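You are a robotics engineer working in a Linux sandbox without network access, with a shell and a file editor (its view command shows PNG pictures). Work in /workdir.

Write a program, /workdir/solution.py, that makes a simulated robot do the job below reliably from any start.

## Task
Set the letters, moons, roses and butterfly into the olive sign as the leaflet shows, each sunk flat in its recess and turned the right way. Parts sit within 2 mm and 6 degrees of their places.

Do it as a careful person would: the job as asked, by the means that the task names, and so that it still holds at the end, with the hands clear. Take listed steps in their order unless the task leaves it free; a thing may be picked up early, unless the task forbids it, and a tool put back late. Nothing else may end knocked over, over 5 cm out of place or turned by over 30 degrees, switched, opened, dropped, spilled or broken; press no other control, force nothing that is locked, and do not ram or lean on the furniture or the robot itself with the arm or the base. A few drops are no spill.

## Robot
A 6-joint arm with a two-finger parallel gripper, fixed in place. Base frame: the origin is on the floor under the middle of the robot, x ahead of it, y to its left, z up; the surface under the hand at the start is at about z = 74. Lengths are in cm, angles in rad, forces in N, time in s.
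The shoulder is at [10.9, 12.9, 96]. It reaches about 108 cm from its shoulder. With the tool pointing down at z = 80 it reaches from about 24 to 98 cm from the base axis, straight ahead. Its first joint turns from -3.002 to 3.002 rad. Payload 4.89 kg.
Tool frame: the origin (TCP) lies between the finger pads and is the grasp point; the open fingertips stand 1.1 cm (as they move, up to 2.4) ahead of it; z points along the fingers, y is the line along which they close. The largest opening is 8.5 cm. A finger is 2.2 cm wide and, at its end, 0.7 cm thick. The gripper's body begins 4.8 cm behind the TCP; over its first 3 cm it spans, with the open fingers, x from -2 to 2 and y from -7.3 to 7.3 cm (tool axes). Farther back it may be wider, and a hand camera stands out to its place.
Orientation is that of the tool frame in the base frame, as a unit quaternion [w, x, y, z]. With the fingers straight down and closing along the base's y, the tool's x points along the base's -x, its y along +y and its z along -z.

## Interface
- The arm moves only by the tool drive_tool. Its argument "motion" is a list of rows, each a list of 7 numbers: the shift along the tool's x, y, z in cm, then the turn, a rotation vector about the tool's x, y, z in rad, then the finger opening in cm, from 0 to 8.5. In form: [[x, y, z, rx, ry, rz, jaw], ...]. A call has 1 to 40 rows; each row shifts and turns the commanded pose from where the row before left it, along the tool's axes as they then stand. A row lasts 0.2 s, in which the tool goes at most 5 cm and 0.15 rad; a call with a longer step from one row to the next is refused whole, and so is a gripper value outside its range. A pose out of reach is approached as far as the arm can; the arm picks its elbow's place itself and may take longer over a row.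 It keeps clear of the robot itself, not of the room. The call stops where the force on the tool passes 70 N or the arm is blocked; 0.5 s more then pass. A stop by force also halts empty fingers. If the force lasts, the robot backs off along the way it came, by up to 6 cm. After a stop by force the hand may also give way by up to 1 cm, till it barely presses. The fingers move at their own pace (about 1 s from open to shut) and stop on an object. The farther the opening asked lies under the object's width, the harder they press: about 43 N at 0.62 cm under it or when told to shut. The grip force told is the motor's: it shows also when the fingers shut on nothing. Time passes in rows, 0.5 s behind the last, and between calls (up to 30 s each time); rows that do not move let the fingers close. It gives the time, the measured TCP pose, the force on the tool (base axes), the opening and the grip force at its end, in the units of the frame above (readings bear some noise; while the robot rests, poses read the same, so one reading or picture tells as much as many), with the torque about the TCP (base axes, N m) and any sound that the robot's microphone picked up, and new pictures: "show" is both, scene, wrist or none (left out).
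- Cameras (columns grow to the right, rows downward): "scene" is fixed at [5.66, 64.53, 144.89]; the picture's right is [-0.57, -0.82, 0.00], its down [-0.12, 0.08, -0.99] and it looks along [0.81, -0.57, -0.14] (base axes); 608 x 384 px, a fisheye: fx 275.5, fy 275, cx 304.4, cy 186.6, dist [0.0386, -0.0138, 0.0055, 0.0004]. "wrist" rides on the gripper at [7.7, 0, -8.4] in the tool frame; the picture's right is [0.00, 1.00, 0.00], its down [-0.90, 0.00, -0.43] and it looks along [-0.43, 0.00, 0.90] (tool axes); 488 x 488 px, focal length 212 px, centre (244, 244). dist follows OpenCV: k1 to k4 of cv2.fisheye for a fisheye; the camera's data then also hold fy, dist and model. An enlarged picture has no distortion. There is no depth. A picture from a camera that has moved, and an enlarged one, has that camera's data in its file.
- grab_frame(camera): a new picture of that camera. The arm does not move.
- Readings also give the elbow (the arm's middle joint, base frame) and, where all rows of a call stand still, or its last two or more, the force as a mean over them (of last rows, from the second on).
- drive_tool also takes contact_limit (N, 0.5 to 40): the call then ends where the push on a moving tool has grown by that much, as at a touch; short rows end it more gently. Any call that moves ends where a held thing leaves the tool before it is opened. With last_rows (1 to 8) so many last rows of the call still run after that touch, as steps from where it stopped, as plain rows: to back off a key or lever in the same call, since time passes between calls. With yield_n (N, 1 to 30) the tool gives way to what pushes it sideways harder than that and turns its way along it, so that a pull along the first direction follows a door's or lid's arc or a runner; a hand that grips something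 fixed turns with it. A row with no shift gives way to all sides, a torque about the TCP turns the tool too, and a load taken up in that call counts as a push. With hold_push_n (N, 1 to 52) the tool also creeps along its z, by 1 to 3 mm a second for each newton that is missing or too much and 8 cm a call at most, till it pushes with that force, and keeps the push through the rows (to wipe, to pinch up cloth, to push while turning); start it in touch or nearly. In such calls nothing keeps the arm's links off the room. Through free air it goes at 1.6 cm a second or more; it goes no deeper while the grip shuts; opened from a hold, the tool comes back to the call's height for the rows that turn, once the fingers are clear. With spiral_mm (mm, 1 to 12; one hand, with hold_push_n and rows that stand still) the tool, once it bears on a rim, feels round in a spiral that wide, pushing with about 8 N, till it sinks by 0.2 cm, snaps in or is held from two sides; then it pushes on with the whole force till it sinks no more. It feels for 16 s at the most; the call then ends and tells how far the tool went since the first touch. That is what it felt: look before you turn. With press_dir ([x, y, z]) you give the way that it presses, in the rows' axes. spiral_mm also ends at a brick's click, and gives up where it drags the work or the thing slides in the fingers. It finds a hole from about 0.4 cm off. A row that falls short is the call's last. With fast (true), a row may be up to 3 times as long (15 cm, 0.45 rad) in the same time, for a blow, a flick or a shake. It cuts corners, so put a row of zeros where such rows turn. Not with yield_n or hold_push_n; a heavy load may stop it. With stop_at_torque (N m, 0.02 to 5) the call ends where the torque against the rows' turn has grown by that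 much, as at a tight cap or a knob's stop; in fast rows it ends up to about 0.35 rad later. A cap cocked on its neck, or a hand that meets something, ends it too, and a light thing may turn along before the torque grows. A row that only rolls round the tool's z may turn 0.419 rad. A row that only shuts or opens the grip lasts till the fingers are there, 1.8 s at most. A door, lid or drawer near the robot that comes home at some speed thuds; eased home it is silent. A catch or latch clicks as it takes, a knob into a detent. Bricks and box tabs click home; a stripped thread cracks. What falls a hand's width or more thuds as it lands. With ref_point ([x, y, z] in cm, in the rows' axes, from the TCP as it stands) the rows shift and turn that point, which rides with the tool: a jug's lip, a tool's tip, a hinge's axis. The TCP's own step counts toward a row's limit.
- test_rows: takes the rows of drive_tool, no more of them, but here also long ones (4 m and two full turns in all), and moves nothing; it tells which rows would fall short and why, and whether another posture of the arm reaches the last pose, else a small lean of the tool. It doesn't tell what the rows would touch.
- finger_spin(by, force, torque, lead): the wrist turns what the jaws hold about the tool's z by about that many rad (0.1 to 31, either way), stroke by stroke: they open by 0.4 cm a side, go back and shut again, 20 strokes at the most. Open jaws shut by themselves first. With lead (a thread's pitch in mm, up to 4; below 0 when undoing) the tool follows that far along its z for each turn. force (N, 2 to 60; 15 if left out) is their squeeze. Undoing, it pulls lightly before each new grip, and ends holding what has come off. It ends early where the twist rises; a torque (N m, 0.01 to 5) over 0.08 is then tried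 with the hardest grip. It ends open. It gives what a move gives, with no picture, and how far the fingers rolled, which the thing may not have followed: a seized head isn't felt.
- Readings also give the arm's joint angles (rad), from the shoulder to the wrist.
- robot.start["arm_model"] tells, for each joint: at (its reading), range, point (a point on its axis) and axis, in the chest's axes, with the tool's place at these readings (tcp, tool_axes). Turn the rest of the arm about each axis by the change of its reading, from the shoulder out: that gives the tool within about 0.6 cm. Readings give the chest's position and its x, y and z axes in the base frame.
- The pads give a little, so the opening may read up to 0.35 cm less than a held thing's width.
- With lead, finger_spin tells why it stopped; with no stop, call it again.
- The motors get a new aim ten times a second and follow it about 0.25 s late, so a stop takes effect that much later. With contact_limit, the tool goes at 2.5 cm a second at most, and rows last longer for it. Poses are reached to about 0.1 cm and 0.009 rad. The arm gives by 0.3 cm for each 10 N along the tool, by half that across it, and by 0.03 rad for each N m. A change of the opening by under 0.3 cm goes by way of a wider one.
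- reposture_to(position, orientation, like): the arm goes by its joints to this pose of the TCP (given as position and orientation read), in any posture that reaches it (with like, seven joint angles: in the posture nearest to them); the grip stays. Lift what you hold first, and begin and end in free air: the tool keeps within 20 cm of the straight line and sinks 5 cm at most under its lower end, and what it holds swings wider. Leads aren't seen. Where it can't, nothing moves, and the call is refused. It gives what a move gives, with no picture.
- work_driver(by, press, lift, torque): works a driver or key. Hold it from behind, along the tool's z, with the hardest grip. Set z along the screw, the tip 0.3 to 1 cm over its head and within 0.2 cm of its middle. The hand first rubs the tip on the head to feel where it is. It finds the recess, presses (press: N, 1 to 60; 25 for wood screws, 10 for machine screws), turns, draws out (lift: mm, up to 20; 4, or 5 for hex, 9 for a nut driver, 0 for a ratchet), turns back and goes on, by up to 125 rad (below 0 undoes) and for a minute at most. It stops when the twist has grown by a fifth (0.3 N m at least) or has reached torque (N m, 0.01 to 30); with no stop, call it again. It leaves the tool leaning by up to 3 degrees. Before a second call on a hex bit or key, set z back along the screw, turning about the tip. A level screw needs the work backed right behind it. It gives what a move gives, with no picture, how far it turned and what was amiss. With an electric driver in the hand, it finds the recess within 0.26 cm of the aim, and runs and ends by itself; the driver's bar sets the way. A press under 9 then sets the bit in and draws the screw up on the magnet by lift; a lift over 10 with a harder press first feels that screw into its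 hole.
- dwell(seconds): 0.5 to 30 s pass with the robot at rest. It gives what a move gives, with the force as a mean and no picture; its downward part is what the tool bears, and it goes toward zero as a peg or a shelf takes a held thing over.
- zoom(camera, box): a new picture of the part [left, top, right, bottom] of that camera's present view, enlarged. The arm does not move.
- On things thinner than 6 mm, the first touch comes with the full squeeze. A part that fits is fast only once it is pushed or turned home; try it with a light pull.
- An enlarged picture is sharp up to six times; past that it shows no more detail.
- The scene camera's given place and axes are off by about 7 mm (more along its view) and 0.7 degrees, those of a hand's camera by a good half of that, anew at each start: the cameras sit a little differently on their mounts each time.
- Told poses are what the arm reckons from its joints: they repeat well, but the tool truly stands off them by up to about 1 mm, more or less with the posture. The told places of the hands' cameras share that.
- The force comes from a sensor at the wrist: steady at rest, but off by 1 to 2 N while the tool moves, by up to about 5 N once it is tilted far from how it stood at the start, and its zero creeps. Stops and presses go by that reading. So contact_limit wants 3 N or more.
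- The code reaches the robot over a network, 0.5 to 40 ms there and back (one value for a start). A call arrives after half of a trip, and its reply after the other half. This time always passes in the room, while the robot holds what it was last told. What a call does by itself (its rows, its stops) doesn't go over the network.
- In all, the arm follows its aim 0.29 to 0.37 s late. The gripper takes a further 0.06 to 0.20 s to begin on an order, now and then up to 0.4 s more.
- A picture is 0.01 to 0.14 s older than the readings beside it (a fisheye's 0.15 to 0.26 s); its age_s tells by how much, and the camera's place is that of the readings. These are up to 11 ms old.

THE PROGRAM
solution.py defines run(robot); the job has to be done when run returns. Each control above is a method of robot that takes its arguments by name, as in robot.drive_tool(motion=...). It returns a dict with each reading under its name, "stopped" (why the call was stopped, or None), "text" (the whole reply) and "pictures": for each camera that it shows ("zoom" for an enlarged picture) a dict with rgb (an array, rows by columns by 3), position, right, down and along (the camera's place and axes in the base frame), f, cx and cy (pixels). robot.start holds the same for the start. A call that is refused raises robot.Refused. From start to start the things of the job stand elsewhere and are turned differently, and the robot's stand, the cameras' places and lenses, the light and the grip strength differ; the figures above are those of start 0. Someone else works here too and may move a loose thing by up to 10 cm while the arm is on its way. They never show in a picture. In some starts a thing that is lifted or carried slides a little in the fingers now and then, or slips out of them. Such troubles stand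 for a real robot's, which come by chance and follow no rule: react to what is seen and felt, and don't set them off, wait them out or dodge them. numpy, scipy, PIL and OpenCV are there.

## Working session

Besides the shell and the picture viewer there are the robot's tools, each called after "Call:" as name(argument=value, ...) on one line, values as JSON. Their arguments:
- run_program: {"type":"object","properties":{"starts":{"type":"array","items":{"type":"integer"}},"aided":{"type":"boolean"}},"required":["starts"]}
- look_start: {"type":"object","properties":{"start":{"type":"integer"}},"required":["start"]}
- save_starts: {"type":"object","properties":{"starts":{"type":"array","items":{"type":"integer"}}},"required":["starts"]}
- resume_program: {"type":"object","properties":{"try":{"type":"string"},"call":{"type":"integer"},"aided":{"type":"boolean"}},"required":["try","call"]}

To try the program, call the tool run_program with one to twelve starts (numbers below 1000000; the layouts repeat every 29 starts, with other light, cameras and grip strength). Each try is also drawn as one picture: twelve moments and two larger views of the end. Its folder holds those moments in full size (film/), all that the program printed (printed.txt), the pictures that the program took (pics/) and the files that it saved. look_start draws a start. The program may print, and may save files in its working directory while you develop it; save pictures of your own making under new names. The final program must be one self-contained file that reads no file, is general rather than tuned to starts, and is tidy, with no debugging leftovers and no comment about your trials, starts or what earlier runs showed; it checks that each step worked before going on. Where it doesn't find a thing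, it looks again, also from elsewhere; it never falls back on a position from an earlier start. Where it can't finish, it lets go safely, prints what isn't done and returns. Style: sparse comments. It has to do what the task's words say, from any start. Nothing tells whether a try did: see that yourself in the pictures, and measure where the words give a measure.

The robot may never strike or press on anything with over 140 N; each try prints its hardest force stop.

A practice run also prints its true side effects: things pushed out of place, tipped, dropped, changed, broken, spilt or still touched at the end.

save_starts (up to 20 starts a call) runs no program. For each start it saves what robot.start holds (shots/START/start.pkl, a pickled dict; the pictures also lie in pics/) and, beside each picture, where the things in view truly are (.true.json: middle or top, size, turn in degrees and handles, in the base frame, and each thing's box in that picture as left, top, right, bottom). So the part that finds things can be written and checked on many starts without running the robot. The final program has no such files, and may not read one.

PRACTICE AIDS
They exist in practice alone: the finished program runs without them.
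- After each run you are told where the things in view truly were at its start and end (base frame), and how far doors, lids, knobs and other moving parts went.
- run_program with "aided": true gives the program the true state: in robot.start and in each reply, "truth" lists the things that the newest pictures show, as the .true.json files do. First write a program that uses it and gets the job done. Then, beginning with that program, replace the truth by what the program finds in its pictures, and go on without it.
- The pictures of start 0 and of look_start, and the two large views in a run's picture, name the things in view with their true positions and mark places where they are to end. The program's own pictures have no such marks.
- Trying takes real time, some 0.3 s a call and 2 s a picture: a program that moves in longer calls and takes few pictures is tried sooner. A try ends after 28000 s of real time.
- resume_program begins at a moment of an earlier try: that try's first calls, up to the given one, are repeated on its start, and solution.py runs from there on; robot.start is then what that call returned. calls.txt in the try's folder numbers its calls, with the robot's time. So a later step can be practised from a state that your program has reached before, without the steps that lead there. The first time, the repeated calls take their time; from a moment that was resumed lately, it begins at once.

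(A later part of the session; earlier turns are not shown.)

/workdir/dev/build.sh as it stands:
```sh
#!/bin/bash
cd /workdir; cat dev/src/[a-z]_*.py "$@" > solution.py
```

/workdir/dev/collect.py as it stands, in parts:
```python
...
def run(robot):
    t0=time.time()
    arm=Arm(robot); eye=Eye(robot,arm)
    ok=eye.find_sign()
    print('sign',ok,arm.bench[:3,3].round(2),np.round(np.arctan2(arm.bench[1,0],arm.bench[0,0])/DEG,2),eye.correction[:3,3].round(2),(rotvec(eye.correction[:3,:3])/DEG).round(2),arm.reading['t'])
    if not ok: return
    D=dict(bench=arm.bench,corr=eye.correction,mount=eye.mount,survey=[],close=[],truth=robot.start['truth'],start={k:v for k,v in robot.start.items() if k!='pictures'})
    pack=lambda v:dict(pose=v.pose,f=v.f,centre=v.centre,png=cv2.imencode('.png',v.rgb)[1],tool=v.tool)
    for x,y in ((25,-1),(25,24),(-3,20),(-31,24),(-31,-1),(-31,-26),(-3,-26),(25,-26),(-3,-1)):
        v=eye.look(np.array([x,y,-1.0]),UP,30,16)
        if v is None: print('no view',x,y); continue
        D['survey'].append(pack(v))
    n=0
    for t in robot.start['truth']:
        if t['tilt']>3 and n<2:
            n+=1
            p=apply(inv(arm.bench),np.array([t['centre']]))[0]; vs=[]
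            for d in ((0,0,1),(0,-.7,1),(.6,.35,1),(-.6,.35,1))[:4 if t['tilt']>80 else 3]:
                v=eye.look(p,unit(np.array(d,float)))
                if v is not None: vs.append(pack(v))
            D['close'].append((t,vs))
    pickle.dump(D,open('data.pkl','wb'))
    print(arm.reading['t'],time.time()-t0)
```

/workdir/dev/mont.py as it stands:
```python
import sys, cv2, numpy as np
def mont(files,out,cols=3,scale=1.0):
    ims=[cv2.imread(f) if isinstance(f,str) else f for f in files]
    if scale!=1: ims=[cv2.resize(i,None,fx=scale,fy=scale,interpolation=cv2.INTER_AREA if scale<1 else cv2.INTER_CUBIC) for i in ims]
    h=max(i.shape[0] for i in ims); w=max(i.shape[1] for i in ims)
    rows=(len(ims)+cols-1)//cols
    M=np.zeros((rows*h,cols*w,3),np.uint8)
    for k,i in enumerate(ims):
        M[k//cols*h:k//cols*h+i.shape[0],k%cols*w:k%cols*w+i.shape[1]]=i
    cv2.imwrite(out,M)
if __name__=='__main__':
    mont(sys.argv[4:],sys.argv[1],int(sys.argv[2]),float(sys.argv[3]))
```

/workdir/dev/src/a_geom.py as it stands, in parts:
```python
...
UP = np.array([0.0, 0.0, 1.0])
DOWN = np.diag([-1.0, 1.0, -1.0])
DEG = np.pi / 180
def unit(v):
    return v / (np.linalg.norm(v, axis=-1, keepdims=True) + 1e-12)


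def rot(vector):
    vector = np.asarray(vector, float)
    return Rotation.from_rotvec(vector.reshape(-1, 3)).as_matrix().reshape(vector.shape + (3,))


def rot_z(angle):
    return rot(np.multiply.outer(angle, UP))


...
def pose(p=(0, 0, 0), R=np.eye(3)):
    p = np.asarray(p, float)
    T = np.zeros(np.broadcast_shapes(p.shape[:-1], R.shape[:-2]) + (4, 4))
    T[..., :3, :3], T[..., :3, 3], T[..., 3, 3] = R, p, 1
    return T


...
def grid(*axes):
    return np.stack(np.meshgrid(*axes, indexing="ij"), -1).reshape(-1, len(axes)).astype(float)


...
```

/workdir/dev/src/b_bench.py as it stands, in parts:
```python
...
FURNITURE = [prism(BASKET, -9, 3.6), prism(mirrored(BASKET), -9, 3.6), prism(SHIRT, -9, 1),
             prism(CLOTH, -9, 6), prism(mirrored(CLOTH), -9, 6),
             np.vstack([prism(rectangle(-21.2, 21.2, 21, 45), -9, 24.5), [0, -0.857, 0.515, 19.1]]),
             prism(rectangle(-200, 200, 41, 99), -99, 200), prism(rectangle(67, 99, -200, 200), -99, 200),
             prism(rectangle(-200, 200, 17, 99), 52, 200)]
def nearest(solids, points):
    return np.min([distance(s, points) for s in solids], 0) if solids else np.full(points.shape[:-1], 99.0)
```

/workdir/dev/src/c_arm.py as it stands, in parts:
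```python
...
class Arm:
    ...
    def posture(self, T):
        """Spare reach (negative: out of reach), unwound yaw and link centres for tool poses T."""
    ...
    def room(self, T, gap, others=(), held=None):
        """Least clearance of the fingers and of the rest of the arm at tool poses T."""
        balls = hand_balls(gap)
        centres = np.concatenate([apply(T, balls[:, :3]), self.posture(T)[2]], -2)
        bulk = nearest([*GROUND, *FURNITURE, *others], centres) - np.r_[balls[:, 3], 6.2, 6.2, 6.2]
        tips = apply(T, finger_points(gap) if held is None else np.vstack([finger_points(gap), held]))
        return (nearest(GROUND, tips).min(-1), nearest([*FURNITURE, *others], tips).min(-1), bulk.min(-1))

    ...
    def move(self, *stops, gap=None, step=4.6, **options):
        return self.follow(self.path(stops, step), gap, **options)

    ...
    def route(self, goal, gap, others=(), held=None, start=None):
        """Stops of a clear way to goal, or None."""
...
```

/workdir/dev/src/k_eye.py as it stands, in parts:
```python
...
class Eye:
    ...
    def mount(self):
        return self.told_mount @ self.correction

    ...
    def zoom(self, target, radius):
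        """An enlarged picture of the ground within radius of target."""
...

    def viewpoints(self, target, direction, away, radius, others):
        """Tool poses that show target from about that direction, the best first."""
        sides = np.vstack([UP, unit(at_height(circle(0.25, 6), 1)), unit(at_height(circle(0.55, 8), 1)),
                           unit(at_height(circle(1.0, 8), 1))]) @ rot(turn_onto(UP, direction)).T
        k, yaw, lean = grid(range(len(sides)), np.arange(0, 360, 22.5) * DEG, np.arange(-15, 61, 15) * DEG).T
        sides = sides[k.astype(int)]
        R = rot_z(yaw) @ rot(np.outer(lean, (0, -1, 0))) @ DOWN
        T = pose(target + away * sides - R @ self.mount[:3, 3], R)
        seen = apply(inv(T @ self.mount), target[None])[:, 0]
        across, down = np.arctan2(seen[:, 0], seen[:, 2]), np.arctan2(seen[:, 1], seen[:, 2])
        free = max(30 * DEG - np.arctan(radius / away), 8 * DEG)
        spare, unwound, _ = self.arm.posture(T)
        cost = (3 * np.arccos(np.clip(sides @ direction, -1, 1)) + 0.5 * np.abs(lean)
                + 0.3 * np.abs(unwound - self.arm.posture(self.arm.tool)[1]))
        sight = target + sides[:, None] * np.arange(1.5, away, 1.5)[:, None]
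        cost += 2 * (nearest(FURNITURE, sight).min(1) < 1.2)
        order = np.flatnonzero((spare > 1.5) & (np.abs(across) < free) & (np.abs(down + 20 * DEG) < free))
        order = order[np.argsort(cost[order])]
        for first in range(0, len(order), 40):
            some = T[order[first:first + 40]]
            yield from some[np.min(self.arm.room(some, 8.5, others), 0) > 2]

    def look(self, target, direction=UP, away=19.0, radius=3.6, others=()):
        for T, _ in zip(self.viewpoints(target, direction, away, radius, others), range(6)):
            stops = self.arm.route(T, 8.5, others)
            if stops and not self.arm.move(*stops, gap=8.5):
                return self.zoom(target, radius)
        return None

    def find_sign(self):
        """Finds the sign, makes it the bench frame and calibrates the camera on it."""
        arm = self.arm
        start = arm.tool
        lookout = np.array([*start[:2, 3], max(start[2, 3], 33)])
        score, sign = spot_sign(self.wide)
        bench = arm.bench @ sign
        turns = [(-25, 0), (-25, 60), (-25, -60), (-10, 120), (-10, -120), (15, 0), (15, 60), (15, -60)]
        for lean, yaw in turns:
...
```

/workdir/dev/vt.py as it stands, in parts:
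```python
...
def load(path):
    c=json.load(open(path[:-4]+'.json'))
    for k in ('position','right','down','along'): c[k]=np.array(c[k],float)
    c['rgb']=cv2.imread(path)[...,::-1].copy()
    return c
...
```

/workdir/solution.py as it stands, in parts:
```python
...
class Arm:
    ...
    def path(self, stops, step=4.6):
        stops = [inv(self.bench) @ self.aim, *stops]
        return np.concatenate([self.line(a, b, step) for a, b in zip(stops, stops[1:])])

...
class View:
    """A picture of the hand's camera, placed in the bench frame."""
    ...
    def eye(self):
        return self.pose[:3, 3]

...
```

View /workdir/dev/m1.png

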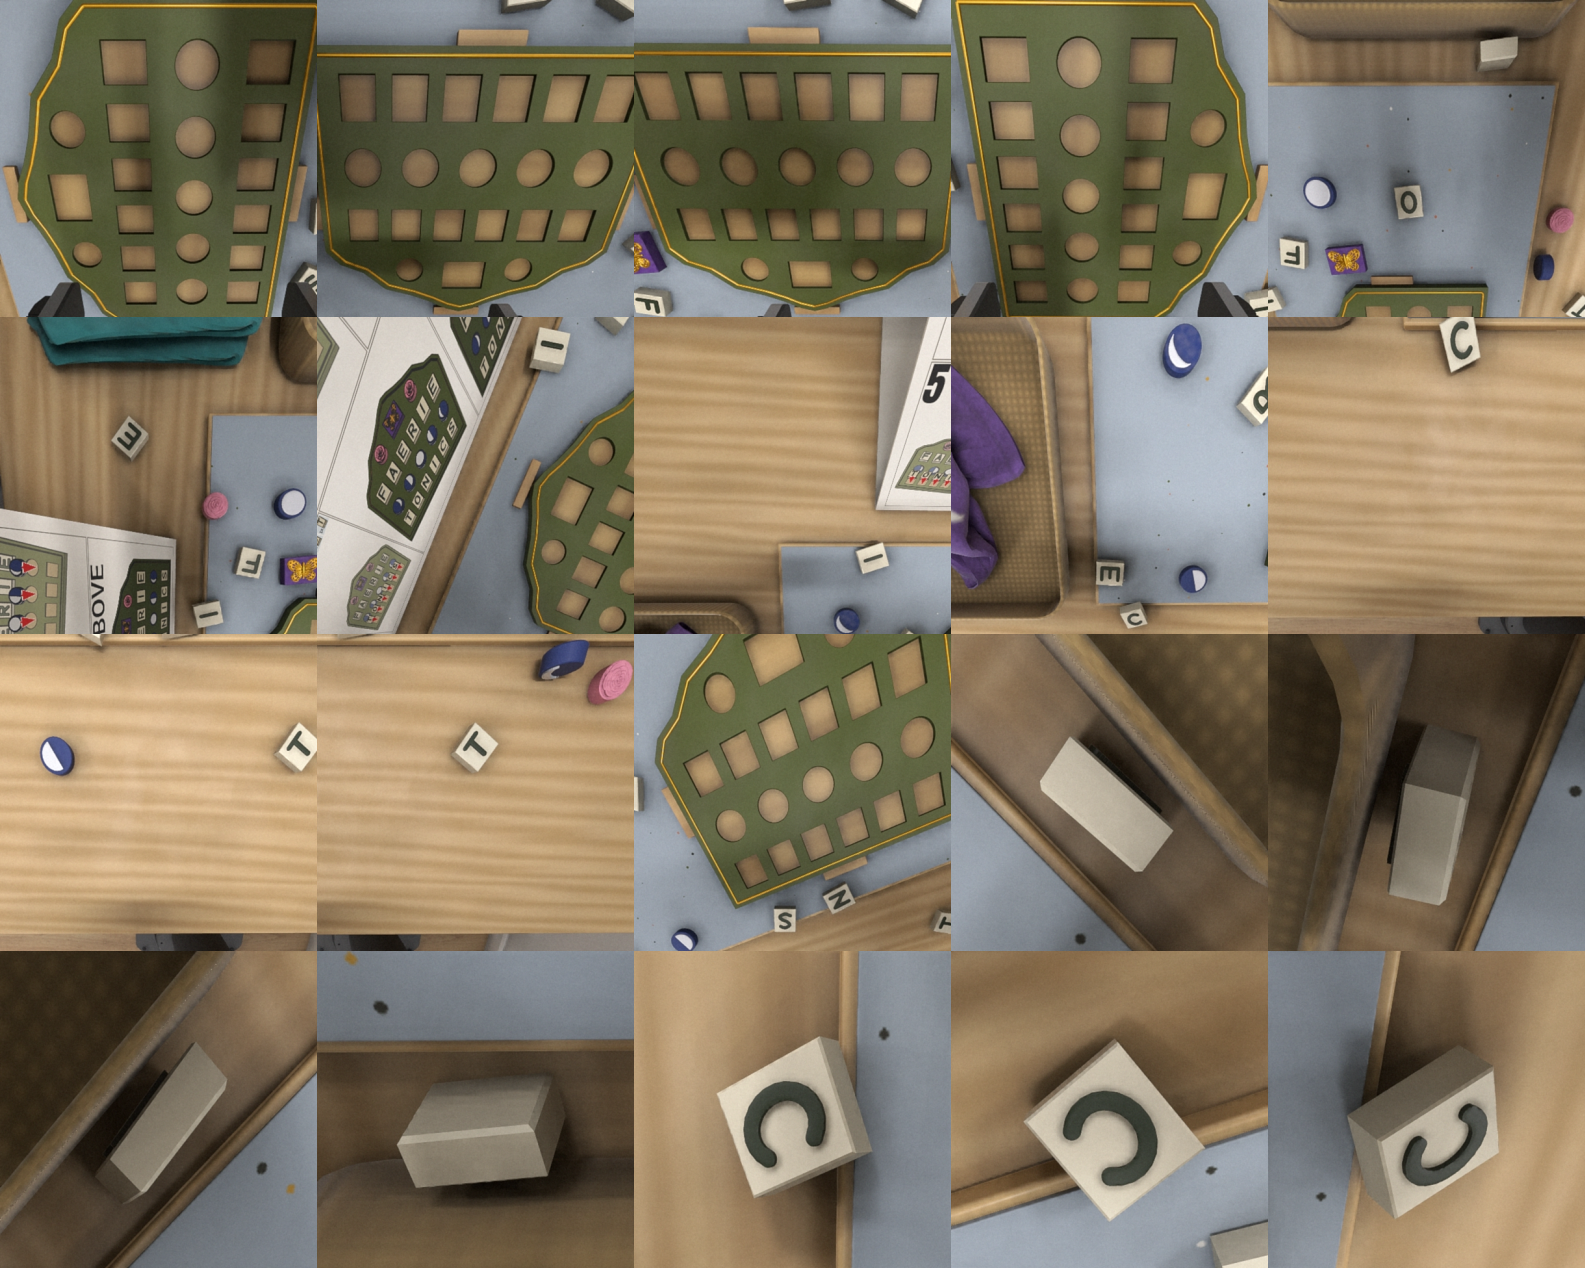

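```bash
cd /workdir; python3 - <<'E'
s=open('dev/src/k_eye.py').read()
a=s.index("    def viewpoints("); b=s.index("    def find_sign(")
s=s[:a]+'''    def viewpoints(self, target, direction, away, radius, others):
        """Tool poses that show target, clear of the fingers, from about that direction; best first."""
        free = max(30 * DEG - np.arctan(radius / away), 0)
        offsets = [a for a in np.arange(-21, 22, 7) * DEG if abs(a) <= free]
        yaw, lean, across, down = grid(np.arange(0, 360, 22.5 if free > 7 * DEG else 90) * DEG,
                                       np.arange(-12, 61, 12) * DEG, offsets, offsets).T
        R = rot_z(yaw) @ rot(np.outer(lean, (0, -1, 0))) @ DOWN
        rays = unit(np.c_[np.tan(across), np.tan(down - 20 * DEG), np.ones(len(R))]) @ self.mount[:3, :3].T
        sides = -(R @ rays[..., None])[..., 0]
        T = pose(target + away * sides - R @ self.mount[:3, 3], R)
        spare, unwound, _ = self.arm.posture(T)
        cost = (3 * np.arccos(np.clip(sides @ direction, -1, 1)) + 0.5 * (np.abs(lean) + np.abs(across))
                + 0.3 * np.abs(unwound - self.arm.posture(self.arm.tool)[1]))
        order = np.flatnonzero(spare > 1.5)
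        sight = target + sides[order, None] * np.arange(1.5, away, 1.5)[:, None]
        order = order[np.argsort(cost[order] + 2 * (nearest(FURNITURE, sight).min(1) < 1.2))]
        for first in range(0, len(order), 40):
            some = T[order[first:first + 40]]
            yield from some[np.min(self.arm.room(some, 8.5, others), 0) > 2]

    def look(self, target, direction=UP, away=19.0, radius=3.6, others=()):
        for T, _ in zip(self.viewpoints(target, direction, away, radius, others), range(6)):
            stops = self.arm.route(T, 8.5, others)
            if stops and not self.arm.move(*stops, gap=8.5):
                return self.zoom(target, radius)
        return None

'''+s[b:]
open('dev/src/k_eye.py','w').write(s)
E
sed -i 's/UP,30,16)/UP,31,17)/' dev/collect.py; dev/build.sh dev/collect.py
```

```text
(no output)
```

Call:
run_program(starts=[1,8,11,14,15,18,22,28], aided=true)

```text
start 1: the program ran to its end; ended at 67 s after 46 calls; force stops 0; side effects: none; picture: runs/010_start1/film.png
truly, at the start (base frame, cm): letter f tile middle [47.0, 32.2, 75.7], turned 137.0 degrees; letter a tile middle [66.6, 44.8, 75.7], turned 146.0 degrees; letter e tile middle [5.4, 55.6, 74.6], turned 64.0 degrees; letter r tile middle [20.9, 42.3, 74.6], turned -65.0 degrees; letter e tile middle [61.9, 51.3, 75.7], turned 33.0 degrees; letter t tile middle [29.0, 43.3, 75.7], turned -108.0 degrees; letter o tile middle [51.8, 43.7, 75.7], turned 134.0 degrees; letter n tile middle [14.6, 52.9, 75.3], turned 49.0 degrees; letter i tile middle [36.2, 91.0, 74.6], turned 13.0 degrees; letter c tile middle [16.6, 63.9, 75.7], turned -56.0 degrees; letter s tile middle [27.3, 74.7, 75.7], turned -177.0 degrees; crescent moon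 middle [19.2, 77.6, 75.7], turned -149.0 degrees; half moon middle [12.0, 67.7, 75.7], turned -151.0 degrees; full moon middle [60.7, 42.1, 75.7], turned -136.0 degrees; half moon middle [21.2, 66.0, 75.7], turned -46.0 degrees; crescent moon middle [37.1, 30.8, 75.5], turned -46.0 degrees
truly, at the end (base frame, cm): letter f tile middle [47.0, 32.2, 75.7], turned 137.0 degrees; letter a tile middle [66.6, 44.8, 75.7], turned 146.0 degrees; letter e tile middle [5.4, 55.6, 74.6], turned 64.0 degrees; letter r tile middle [20.9, 42.3, 74.6], turned -65.0 degrees; letter e tile middle [61.9, 51.3, 75.7], turned 33.0 degrees; letter t tile middle [29.0, 43.3, 75.7], turned -108.0 degrees; letter o tile middle [51.8, 43.7, 75.7], turned 134.0 degrees; letter n tile middle [14.6, 52.9, 75.3], turned 49.0 degrees; letter i tile middle [36.2, 91.0, 74.6], turned 13.0 degrees; letter c tile middle [16.6, 63.9, 75.7], turned -56.0 degrees; letter s tile middle [27.3, 74.7, 75.7], turned -177.0 degrees; crescent moon middle [19.2, 77.6, 75.7], turned -149.0 degrees; half moon middle [12.0, 67.7, 75.7], turned -151.0 degrees; full moon middle [60.7, 42.1, 75.7], turned -136.0 degrees; half moon middle [21.2, 66.0, 75.7], turned -46.0 degrees; crescent moon middle [37.1, 30.8, 75.5], turned -46.0 degrees
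sign True [34.72 53.85 76.53] -45.0 [ 0.12 -0.19  0.59] [ 0.46 -0.47  0.06] 24.2
67.5 120.59199857711792

start 8: the program ran to its end; ended at 68 s after 36 calls; force stops 0; side effects: none; picture: runs/010_start8/film.png
truly, at the start (base frame, cm): letter f tile middle [32.4, -98.1, 75.4], turned -137.0 degrees; letter a tile middle [11.7, -64.2, 74.6], turned -112.0 degrees; letter e tile middle [25.1, -47.9, 74.6], turned 141.0 degrees; letter r tile middle [42.8, -42.5, 75.7], turned 62.0 degrees; letter i tile middle [78.8, -55.6, 74.6], turned -85.0 degrees; letter e tile middle [39.3, -87.3, 75.7], turned -164.0 degrees; letter t tile middle [50.3, -77.6, 75.7], turned -126.0 degrees; letter o tile middle [23.3, -54.6, 74.6], turned -30.0 degrees; letter n tile middle [64.2, -58.8, 75.7], turned 135.0 degrees; letter i tile middle [46.6, -81.5, 75.7], turned -55.0 degrees; letter c tile middle [82.2, -61.0, 74.6], turned 1.0 degrees; letter s tile middle [50.8, -39.4, 75.7], turned -61.0 degrees; crescent moon middle [65.0, -43.3, 75.7], turned -37.0 degrees; half moon middle [33.5, -43.6, 74.6], turned -102.0 degrees; full moon middle [34.3, -83.8, 75.7], turned 58.0 degrees; half moon middle [55.9, -45.5, 75.7], turned -140.0 degrees
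truly, at the end (base frame, cm): letter f tile middle [32.4, -98.1, 75.4], turned -137.0 degrees; letter a tile middle [11.7, -64.2, 74.6], turned -112.0 degrees; letter e tile middle [25.1, -47.9, 74.6], turned 141.0 degrees; letter r tile middle [42.8, -42.5, 75.7], turned 62.0 degrees; letter i tile middle [78.8, -55.6, 74.6], turned -85.0 degrees; letter e tile middle [39.3, -87.3, 75.7], turned -164.0 degrees; letter t tile middle [50.3, -77.6, 75.7], turned -126.0 degrees; letter o tile middle [23.3, -54.6, 74.6], turned -30.0 degrees; letter n tile middle [64.2, -58.8, 75.7], turned 135.0 degrees; letter i tile middle [46.6, -81.5, 75.7], turned -55.0 degrees; letter c tile middle [82.2, -61.0, 74.6], turned 1.0 degrees; letter s tile middle [50.8, -39.4, 75.7], turned -61.0 degrees; crescent moon middle [65.0, -43.3, 75.7], turned -37.0 degrees; half moon middle [33.5, -43.6, 74.6], turned -102.0 degrees; full moon middle [34.3, -83.8, 75.7], turned 58.0 degrees; half moon middle [55.9, -45.5, 75.7], turned -140.0 degrees
sign True [ 39.81 -62.9   76.45] -135.01 [-0.01 -0.02 -0.27] [ 0.16  0.17 -0.37] 21.1
67.8 116.2160804271698

start 11: the program ran to its end; ended at 81 s after 50 calls; force stops 0; side effects: none; picture: runs/010_start11/film.png
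truly, at the start (base frame, cm): letter f tile middle [72.3, 49.7, 75.7], turned 135.0 degrees; letter a tile middle [66.4, 54.5, 75.7], turned -116.0 degrees; letter e tile middle [25.3, 81.9, 75.7], turned 22.0 degrees; letter r tile middle [34.3, 80.7, 75.7], turned 74.0 degrees; letter i tile middle [35.5, 71.4, 75.7], turned -134.0 degrees; letter e tile middle [31.0, 33.3, 74.6], turned -18.0 degrees; letter t tile middle [80.1, 52.0, 74.6], turned -35.0 degrees; letter o tile middle [51.1, 38.4, 75.7], turned 1.0 degrees; letter n tile middle [16.0, 69.3, 75.7], turned 180.0 degrees; letter i tile middle [36.4, 89.1, 74.6], turned -110.0 degrees; letter c tile middle [8.0, 46.7, 74.6], turned -35.0 degrees; letter s tile middle [8.6, 69.6, 75.3], turned 124.0 degrees; crescent moon middle [29.1, 75.2, 75.7], turned -49.0 degrees; half moon middle [22.4, 53.7, 75.4], turned -98.0 degrees; full moon middle [63.3, 42.9, 75.7], turned 112.0 degrees; half moon middle [26.4, 65.3, 75.7], turned -148.0 degrees
truly, at the end (base frame, cm): letter f tile middle [72.3, 49.7, 75.7], turned 135.0 degrees; letter a tile middle [66.4, 54.5, 75.7], turned -116.0 degrees; letter e tile middle [25.3, 81.9, 75.7], turned 22.0 degrees; letter r tile middle [34.3, 80.7, 75.7], turned 74.0 degrees; letter i tile middle [35.5, 71.4, 75.7], turned -134.0 degrees; letter e tile middle [31.0, 33.3, 74.6], turned -18.0 degrees; letter t tile middle [80.1, 52.0, 74.6], turned -35.0 degrees; letter n tile middle [16.0, 69.3, 75.7], turned 180.0 degrees; letter i tile middle [36.4, 89.1, 74.6], turned -110.0 degrees; letter c tile middle [8.0, 46.7, 74.6], turned -35.0 degrees; letter s tile middle [8.6, 69.6, 75.3], turned 124.0 degrees; crescent moon middle [29.1, 75.2, 75.7], turned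 -49.0 degrees; half moon middle [22.4, 53.7, 75.4], turned -98.0 degrees; full moon middle [63.3, 42.9, 75.7], turned 112.0 degrees; half moon middle [26.4, 65.3, 75.7], turned -148.0 degrees; rose boss middle [57.8, 37.1, 75.7], turned 91.0 degrees
sign True [41.79 53.7  76.41] -45.01 [-0.17 -0.2   0.36] [ 0.16 -0.21 -0.4 ] 38.1
80.7 136.75641751289368

start 14: the program ran to its end; ended at 74 s after 44 calls; force stops 0; side effects: none; picture: runs/010_start14/film.png
truly, at the start (base frame, cm): letter f tile middle [37.6, 22.8, 74.6], turned 78.0 degrees; letter a tile middle [51.9, 34.5, 75.7], turned -85.0 degrees; letter e tile middle [32.9, 91.1, 75.2], turned -120.0 degrees; letter r tile middle [20.2, 84.2, 75.7], turned -36.0 degrees; letter i tile middle [23.6, 55.2, 75.7], turned -153.0 degrees; letter e tile middle [42.4, 32.3, 75.3], turned -62.0 degrees; letter t tile middle [65.1, 43.3, 75.7], turned 106.0 degrees; letter o tile middle [55.2, 48.4, 75.7], turned 32.0 degrees; letter n tile middle [10.6, 53.5, 74.6], turned -138.0 degrees; letter i tile middle [23.7, 87.3, 75.7], turned 40.0 degrees; letter c tile middle [16.7, 65.9, 75.7], turned 103.0 degrees; letter s tile middle [27.1, 95.5, 74.6], turned 30.0 degrees; crescent moon middle [29.4, 81.2, 75.7], turned 104.0 degrees; half moon middle [12.1, 58.6, 74.6], turned 42.0 degrees; full moon middle [61.9, 38.6, 75.7], turned 68.0 degrees; half moon middle [25.0, 70.4, 75.7], turned 11.0 degrees
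truly, at the end (base frame, cm): letter f tile middle [37.6, 22.8, 74.6], turned 78.0 degrees; letter a tile middle [51.9, 34.5, 75.7], turned -85.0 degrees; letter e tile middle [32.9, 91.1, 75.2], turned -120.0 degrees; letter r tile middle [20.2, 84.2, 75.7], turned -36.0 degrees; letter i tile middle [23.6, 55.2, 75.7], turned -153.0 degrees; letter e tile middle [42.4, 32.3, 75.3], turned -62.0 degrees; letter t tile middle [65.1, 43.3, 75.7], turned 106.0 degrees; letter o tile middle [55.2, 48.4, 75.7], turned 32.0 degrees; letter n tile middle [10.6, 53.5, 74.6], turned -138.0 degrees; letter i tile middle [23.7, 87.3, 75.7], turned 40.0 degrees; letter c tile middle [16.7, 65.9, 75.7], turned 103.0 degrees; letter s tile middle [27.1, 95.5, 74.6], turned 30.0 degrees; crescent moon middle [29.4, 81.2, 75.7], turned 104.0 degrees; half moon middle [12.1, 58.6, 74.6], turned 42.0 degrees; full moon middle [61.9, 38.6, 75.7], turned 68.0 degrees; half moon middle [25.0, 70.4, 75.7], turned 11.0 degrees
sign True [38.21 57.31 76.46] -45.03 [-0.38 -0.06  0.28] [-0.2   0.08 -0.2 ] 25.5
74.1 150.90624165534973

start 15: the program ran to its end; ended at 67 s after 38 calls; force stops 0; side effects: none; picture: runs/010_start15/film.png
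truly, at the start (base frame, cm): letter f tile middle [50.8, 49.9, 75.7], turned 70.0 degrees; letter a tile middle [48.9, 36.8, 75.7], turned 60.0 degrees; letter e tile middle [25.2, 79.2, 75.7], turned -46.0 degrees; letter r tile middle [15.7, 59.0, 75.3], turned 70.0 degrees; letter i tile middle [24.0, 96.0, 75.7], turned -134.0 degrees; letter e tile middle [74.2, 64.2, 74.6], turned -28.0 degrees; letter t tile middle [42.4, 41.7, 75.7], turned -60.0 degrees; letter o tile middle [20.8, 34.7, 74.6], turned -162.0 degrees; letter n tile middle [40.7, 80.8, 75.7], turned -70.0 degrees; letter i tile middle [7.6, 75.5, 75.7], turned 119.0 degrees; letter c tile middle [20.6, 83.6, 75.7], turned -172.0 degrees; letter s tile middle [27.3, 91.4, 75.7], turned 26.0 degrees; crescent moon middle [19.0, 91.5, 75.7], turned 156.0 degrees; half moon middle [14.8, 66.0, 75.7], turned -153.0 degrees; full moon middle [57.1, 51.3, 75.7], turned -70.0 degrees; half moon middle [16.3, 71.8, 75.7], turned 154.0 degrees
truly, at the end (base frame, cm): letter f tile middle [50.8, 49.9, 75.7], turned 70.0 degrees; letter a tile middle [48.9, 36.8, 75.7], turned 60.0 degrees; letter e tile middle [25.2, 79.2, 75.7], turned -46.0 degrees; letter r tile middle [15.7, 59.0, 75.3], turned 70.0 degrees; letter i tile middle [24.0, 96.0, 75.7], turned -134.0 degrees; letter e tile middle [74.2, 64.2, 74.6], turned -28.0 degrees; letter t tile middle [42.4, 41.7, 75.7], turned -60.0 degrees; letter o tile middle [20.8, 34.7, 74.6], turned -162.0 degrees; letter n tile middle [40.7, 80.8, 75.7], turned -70.0 degrees; letter i tile middle [7.6, 75.5, 75.7], turned 119.0 degrees; letter c tile middle [20.6, 83.6, 75.7], turned -172.0 degrees; letter s tile middle [27.3, 91.4, 75.7],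 turned 26.0 degrees; crescent moon middle [19.0, 91.5, 75.7], turned 156.0 degrees; half moon middle [14.8, 66.0, 75.7], turned -153.0 degrees; full moon middle [57.1, 51.3, 75.7], turned -70.0 degrees; half moon middle [16.3, 71.8, 75.7], turned 154.0 degrees
sign True [34.91 61.04 76.51] -44.84 [-0.08  0.06  0.04] [-0.2  -0.05 -0.92] 25.4
66.9 134.92357659339905

start 18: the program ran to its end; ended at 70 s after 46 calls; force stops 0; side effects: none; picture: runs/010_start18/film.png
truly, at the start (base frame, cm): letter f tile middle [64.1, 47.5, 74.6], turned -114.0 degrees; letter a tile middle [53.9, 48.5, 75.3], turned 78.0 degrees; letter e tile middle [4.1, 69.3, 75.7], turned -140.0 degrees; letter r tile middle [4.8, 62.5, 75.7], turned -61.0 degrees; letter i tile middle [6.1, 84.8, 74.6], turned -108.0 degrees; letter e tile middle [67.0, 82.7, 75.3], turned -132.0 degrees; letter t tile middle [64.9, 53.4, 75.7], turned -14.0 degrees; letter o tile middle [53.7, 75.4, 75.7], turned -8.0 degrees; letter n tile middle [12.0, 60.6, 75.7], turned 129.0 degrees; letter i tile middle [3.0, 77.8, 75.5], turned 145.0 degrees; letter c tile middle [5.8, 48.9, 75.5], turned -69.0 degrees; letter s tile middle [18.2, 48.4, 75.3], turned -155.0 degrees; crescent moon middle [13.1, 75.7, 75.7], turned -101.0 degrees; half moon middle [15.5, 53.9, 75.7], turned 142.0 degrees; full moon middle [58.8, 67.9, 75.7], turned -116.0 degrees; half moon middle [18.3, 61.7, 75.7], turned -1.0 degrees
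truly, at the end (base frame, cm): letter f tile middle [64.1, 47.5, 74.6], turned -114.0 degrees; letter a tile middle [53.9, 48.5, 75.3], turned 78.0 degrees; letter e tile middle [4.1, 69.3, 75.7], turned -140.0 degrees; letter r tile middle [4.8, 62.5, 75.7], turned -61.0 degrees; letter i tile middle [6.1, 84.8, 74.6], turned -108.0 degrees; letter e tile middle [67.0, 82.7, 75.3], turned -132.0 degrees; letter t tile middle [64.9, 53.4, 75.7], turned -14.0 degrees; letter o tile middle [53.7, 75.4, 75.7], turned -8.0 degrees; letter n tile middle [12.0, 60.6, 75.7], turned 129.0 degrees; letter i tile middle [3.0, 77.8, 75.5], turned 145.0 degrees; letter c tile middle [5.8, 48.9, 75.5], turned -69.0 degrees; letter s tile middle [18.2, 48.4, 75.3], turned -155.0 degrees; crescent moon middle [13.1, 75.7, 75.7], turned -101.0 degrees; half moon middle [15.5, 53.9, 75.7], turned 142.0 degrees; full moon middle [58.8, 67.9, 75.7], turned -116.0 degrees; half moon middle [18.3, 61.7, 75.7], turned -1.0 degrees
sign True [36.54 62.77 76.51] -0.03 [ 0.18 -0.07  0.14] [-0.2   0.17 -0.26] 30.4
69.8 125.82743096351624

start 22: the program ran to its end; ended at 73 s after 46 calls; force stops 0; side effects: none; picture: runs/010_start22/film.png
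truly, at the start (base frame, cm): letter f tile middle [64.6, 49.8, 75.7], turned 11.0 degrees; letter a tile middle [61.4, 32.9, 74.6], turned 81.0 degrees; letter e tile middle [13.7, 43.3, 75.3], turned 169.0 degrees; letter r tile middle [20.6, 43.5, 75.3], turned -6.0 degrees; letter i tile middle [14.3, 88.0, 74.6], turned 33.0 degrees; letter e tile middle [73.1, 42.7, 74.6], turned 94.0 degrees; letter t tile middle [55.7, 76.0, 75.7], turned -116.0 degrees; letter o tile middle [55.0, 45.8, 75.7], turned 100.0 degrees; letter n tile middle [17.1, 68.3, 75.7], turned -4.0 degrees; letter i tile middle [4.4, 83.2, 74.6], turned 109.0 degrees; letter c tile middle [23.3, 71.0, 75.7], turned 73.0 degrees; letter s tile middle [21.0, 48.9, 75.7], turned -91.0 degrees; crescent moon middle [12.4, 62.0, 75.7], turned -56.0 degrees; half moon middle [38.7, 31.7, 74.6], turned -53.0 degrees; full moon middle [65.6, 63.7, 75.7], turned 7.0 degrees; half moon middle [23.3, 56.7, 75.7], turned -1.0 degrees
truly, at the end (base frame, cm): letter f tile middle [64.6, 49.8, 75.7], turned 11.0 degrees; letter a tile middle [61.4, 32.9, 74.6], turned 81.0 degrees; letter e tile middle [13.7, 43.3, 75.3], turned 169.0 degrees; letter r tile middle [20.6, 43.5, 75.3], turned -6.0 degrees; letter i tile middle [14.3, 88.0, 74.6], turned 33.0 degrees; letter e tile middle [73.1, 42.7, 74.6], turned 94.0 degrees; letter t tile middle [55.7, 76.0, 75.7], turned -116.0 degrees; letter o tile middle [55.0, 45.8, 75.7], turned 100.0 degrees; letter n tile middle [17.1, 68.3, 75.7], turned -4.0 degrees; letter i tile middle [4.4, 83.2, 74.6], turned 109.0 degrees; letter c tile middle [23.3, 71.0, 75.7], turned 73.0 degrees; letter s tile middle [21.0, 48.9, 75.7], turned -91.0 degrees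; crescent moon middle [12.4, 62.0, 75.7], turned -56.0 degrees; half moon middle [38.7, 31.7, 74.6], turned -53.0 degrees; full moon middle [65.6, 63.7, 75.7], turned 7.0 degrees; half moon middle [23.3, 56.7, 75.7], turned -1.0 degrees
sign True [41.54 57.63 76.42] -0.03 [-0.4  -0.57  0.71] [-0.04  0.23 -0.07] 29.2
73.4 147.8516788482666

start 28: the program ran to its end; ended at 60 s after 42 calls; force stops 0; side effects: none; picture: runs/010_start28/film.png
truly, at the start (base frame, cm): letter f tile middle [75.9, 41.6, 75.7], turned 18.0 degrees; letter a tile middle [54.0, 21.2, 75.3], turned -3.0 degrees; letter e tile middle [14.1, 51.7, 74.6], turned 94.0 degrees; letter r tile middle [23.6, 62.2, 75.7], turned 101.0 degrees; letter i tile middle [14.8, 63.3, 75.7], turned -128.0 degrees; letter e tile middle [48.7, 29.2, 75.7], turned 75.0 degrees; letter t tile middle [65.3, 26.2, 75.7], turned 57.0 degrees; letter o tile middle [56.6, 37.3, 75.7], turned 5.0 degrees; letter n tile middle [24.7, 56.0, 75.7], turned -70.0 degrees; letter i tile middle [40.7, 84.2, 74.6], turned 63.0 degrees; letter c tile middle [42.8, 77.0, 75.7], turned -118.0 degrees; letter s tile middle [37.0, 80.8, 75.7], turned 128.0 degrees; crescent moon middle [31.7, 69.4, 75.7], turned -62.0 degrees; half moon middle [26.9, 49.3, 75.4], turned -14.0 degrees; full moon middle [69.9, 44.9, 75.7], turned 39.0 degrees; half moon middle [31.6, 61.6, 75.7], turned 156.0 degrees
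truly, at the end (base frame, cm): letter f tile middle [75.9, 41.6, 75.7], turned 18.0 degrees; letter a tile middle [54.0, 21.2, 75.3], turned -3.0 degrees; letter e tile middle [14.1, 51.7, 74.6], turned 94.0 degrees; letter r tile middle [23.6, 62.2, 75.7], turned 101.0 degrees; letter i tile middle [14.8, 63.3, 75.7], turned -128.0 degrees; letter e tile middle [48.7, 29.2, 75.7], turned 75.0 degrees; letter t tile middle [65.3, 26.2, 75.7], turned 57.0 degrees; letter o tile middle [56.6, 37.3, 75.7], turned 5.0 degrees; letter n tile middle [24.7, 56.0, 75.7], turned -70.0 degrees; letter i tile middle [40.7, 84.2, 74.6], turned 63.0 degrees; letter c tile middle [42.8, 77.0, 75.7], turned -118.0 degrees; letter s tile middle [37.0, 80.8, 75.7], turned 128.0 degrees; crescent moon middle [31.7, 69.4, 75.7], turned -62.0 degrees; half moon middle [26.9, 49.3, 75.4], turned -14.0 degrees; full moon middle [69.9, 44.9, 75.7], turned 39.0 degrees; half moon middle [31.6, 61.6, 75.7], turned 156.0 degrees
sign True [45.54 50.25 76.54] -45.04 [0.26 0.18 0.97] [0.15 0.01 0.13] 18.9
60.1 131.65829753875732
```

```bash
cd /workdir; cat > dev/ds.py <<'E'
import sys,glob,pickle,time; sys.path.insert(0,'/workdir'); sys.path.insert(0,'/workdir/dev')
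from solution import *
from mont import mont
def unpack(d):
    P=d['pose']; v=View(dict(position=P[:3,3],right=P[:3,0],down=P[:3,1],along=P[:3,2],f=d['f'],cx=d['centre'][0]+.5,cy=d['centre'][1]+.5,rgb=cv2.imdecode(d['png'],1)),np.eye(4),np.eye(4)); v.tool=d.get('tool'); return v
def data(s):
    D=pickle.load(open(sorted(glob.glob(f'/workdir/runs/0[01]*_start{s}/data.pkl'))[-1],'rb'))
    D['survey']=[unpack(v) for v in D['survey']]; D['close']=[(t,[unpack(v) for v in vs]) for t,vs in D['close']]
    return D
E
python3 - <<'E'
import sys; sys.path.insert(0,'dev')
from ds import *
ims=[]
for s in (1,8,11,14,15,18,22,28):
    D=data(s); ims+=[D['survey'][i].rgb[...,::-1] for i in (0,4,6)]
mont(ims,'dev/m1.png',6,0.55)
E
```

```text
(no output)
```

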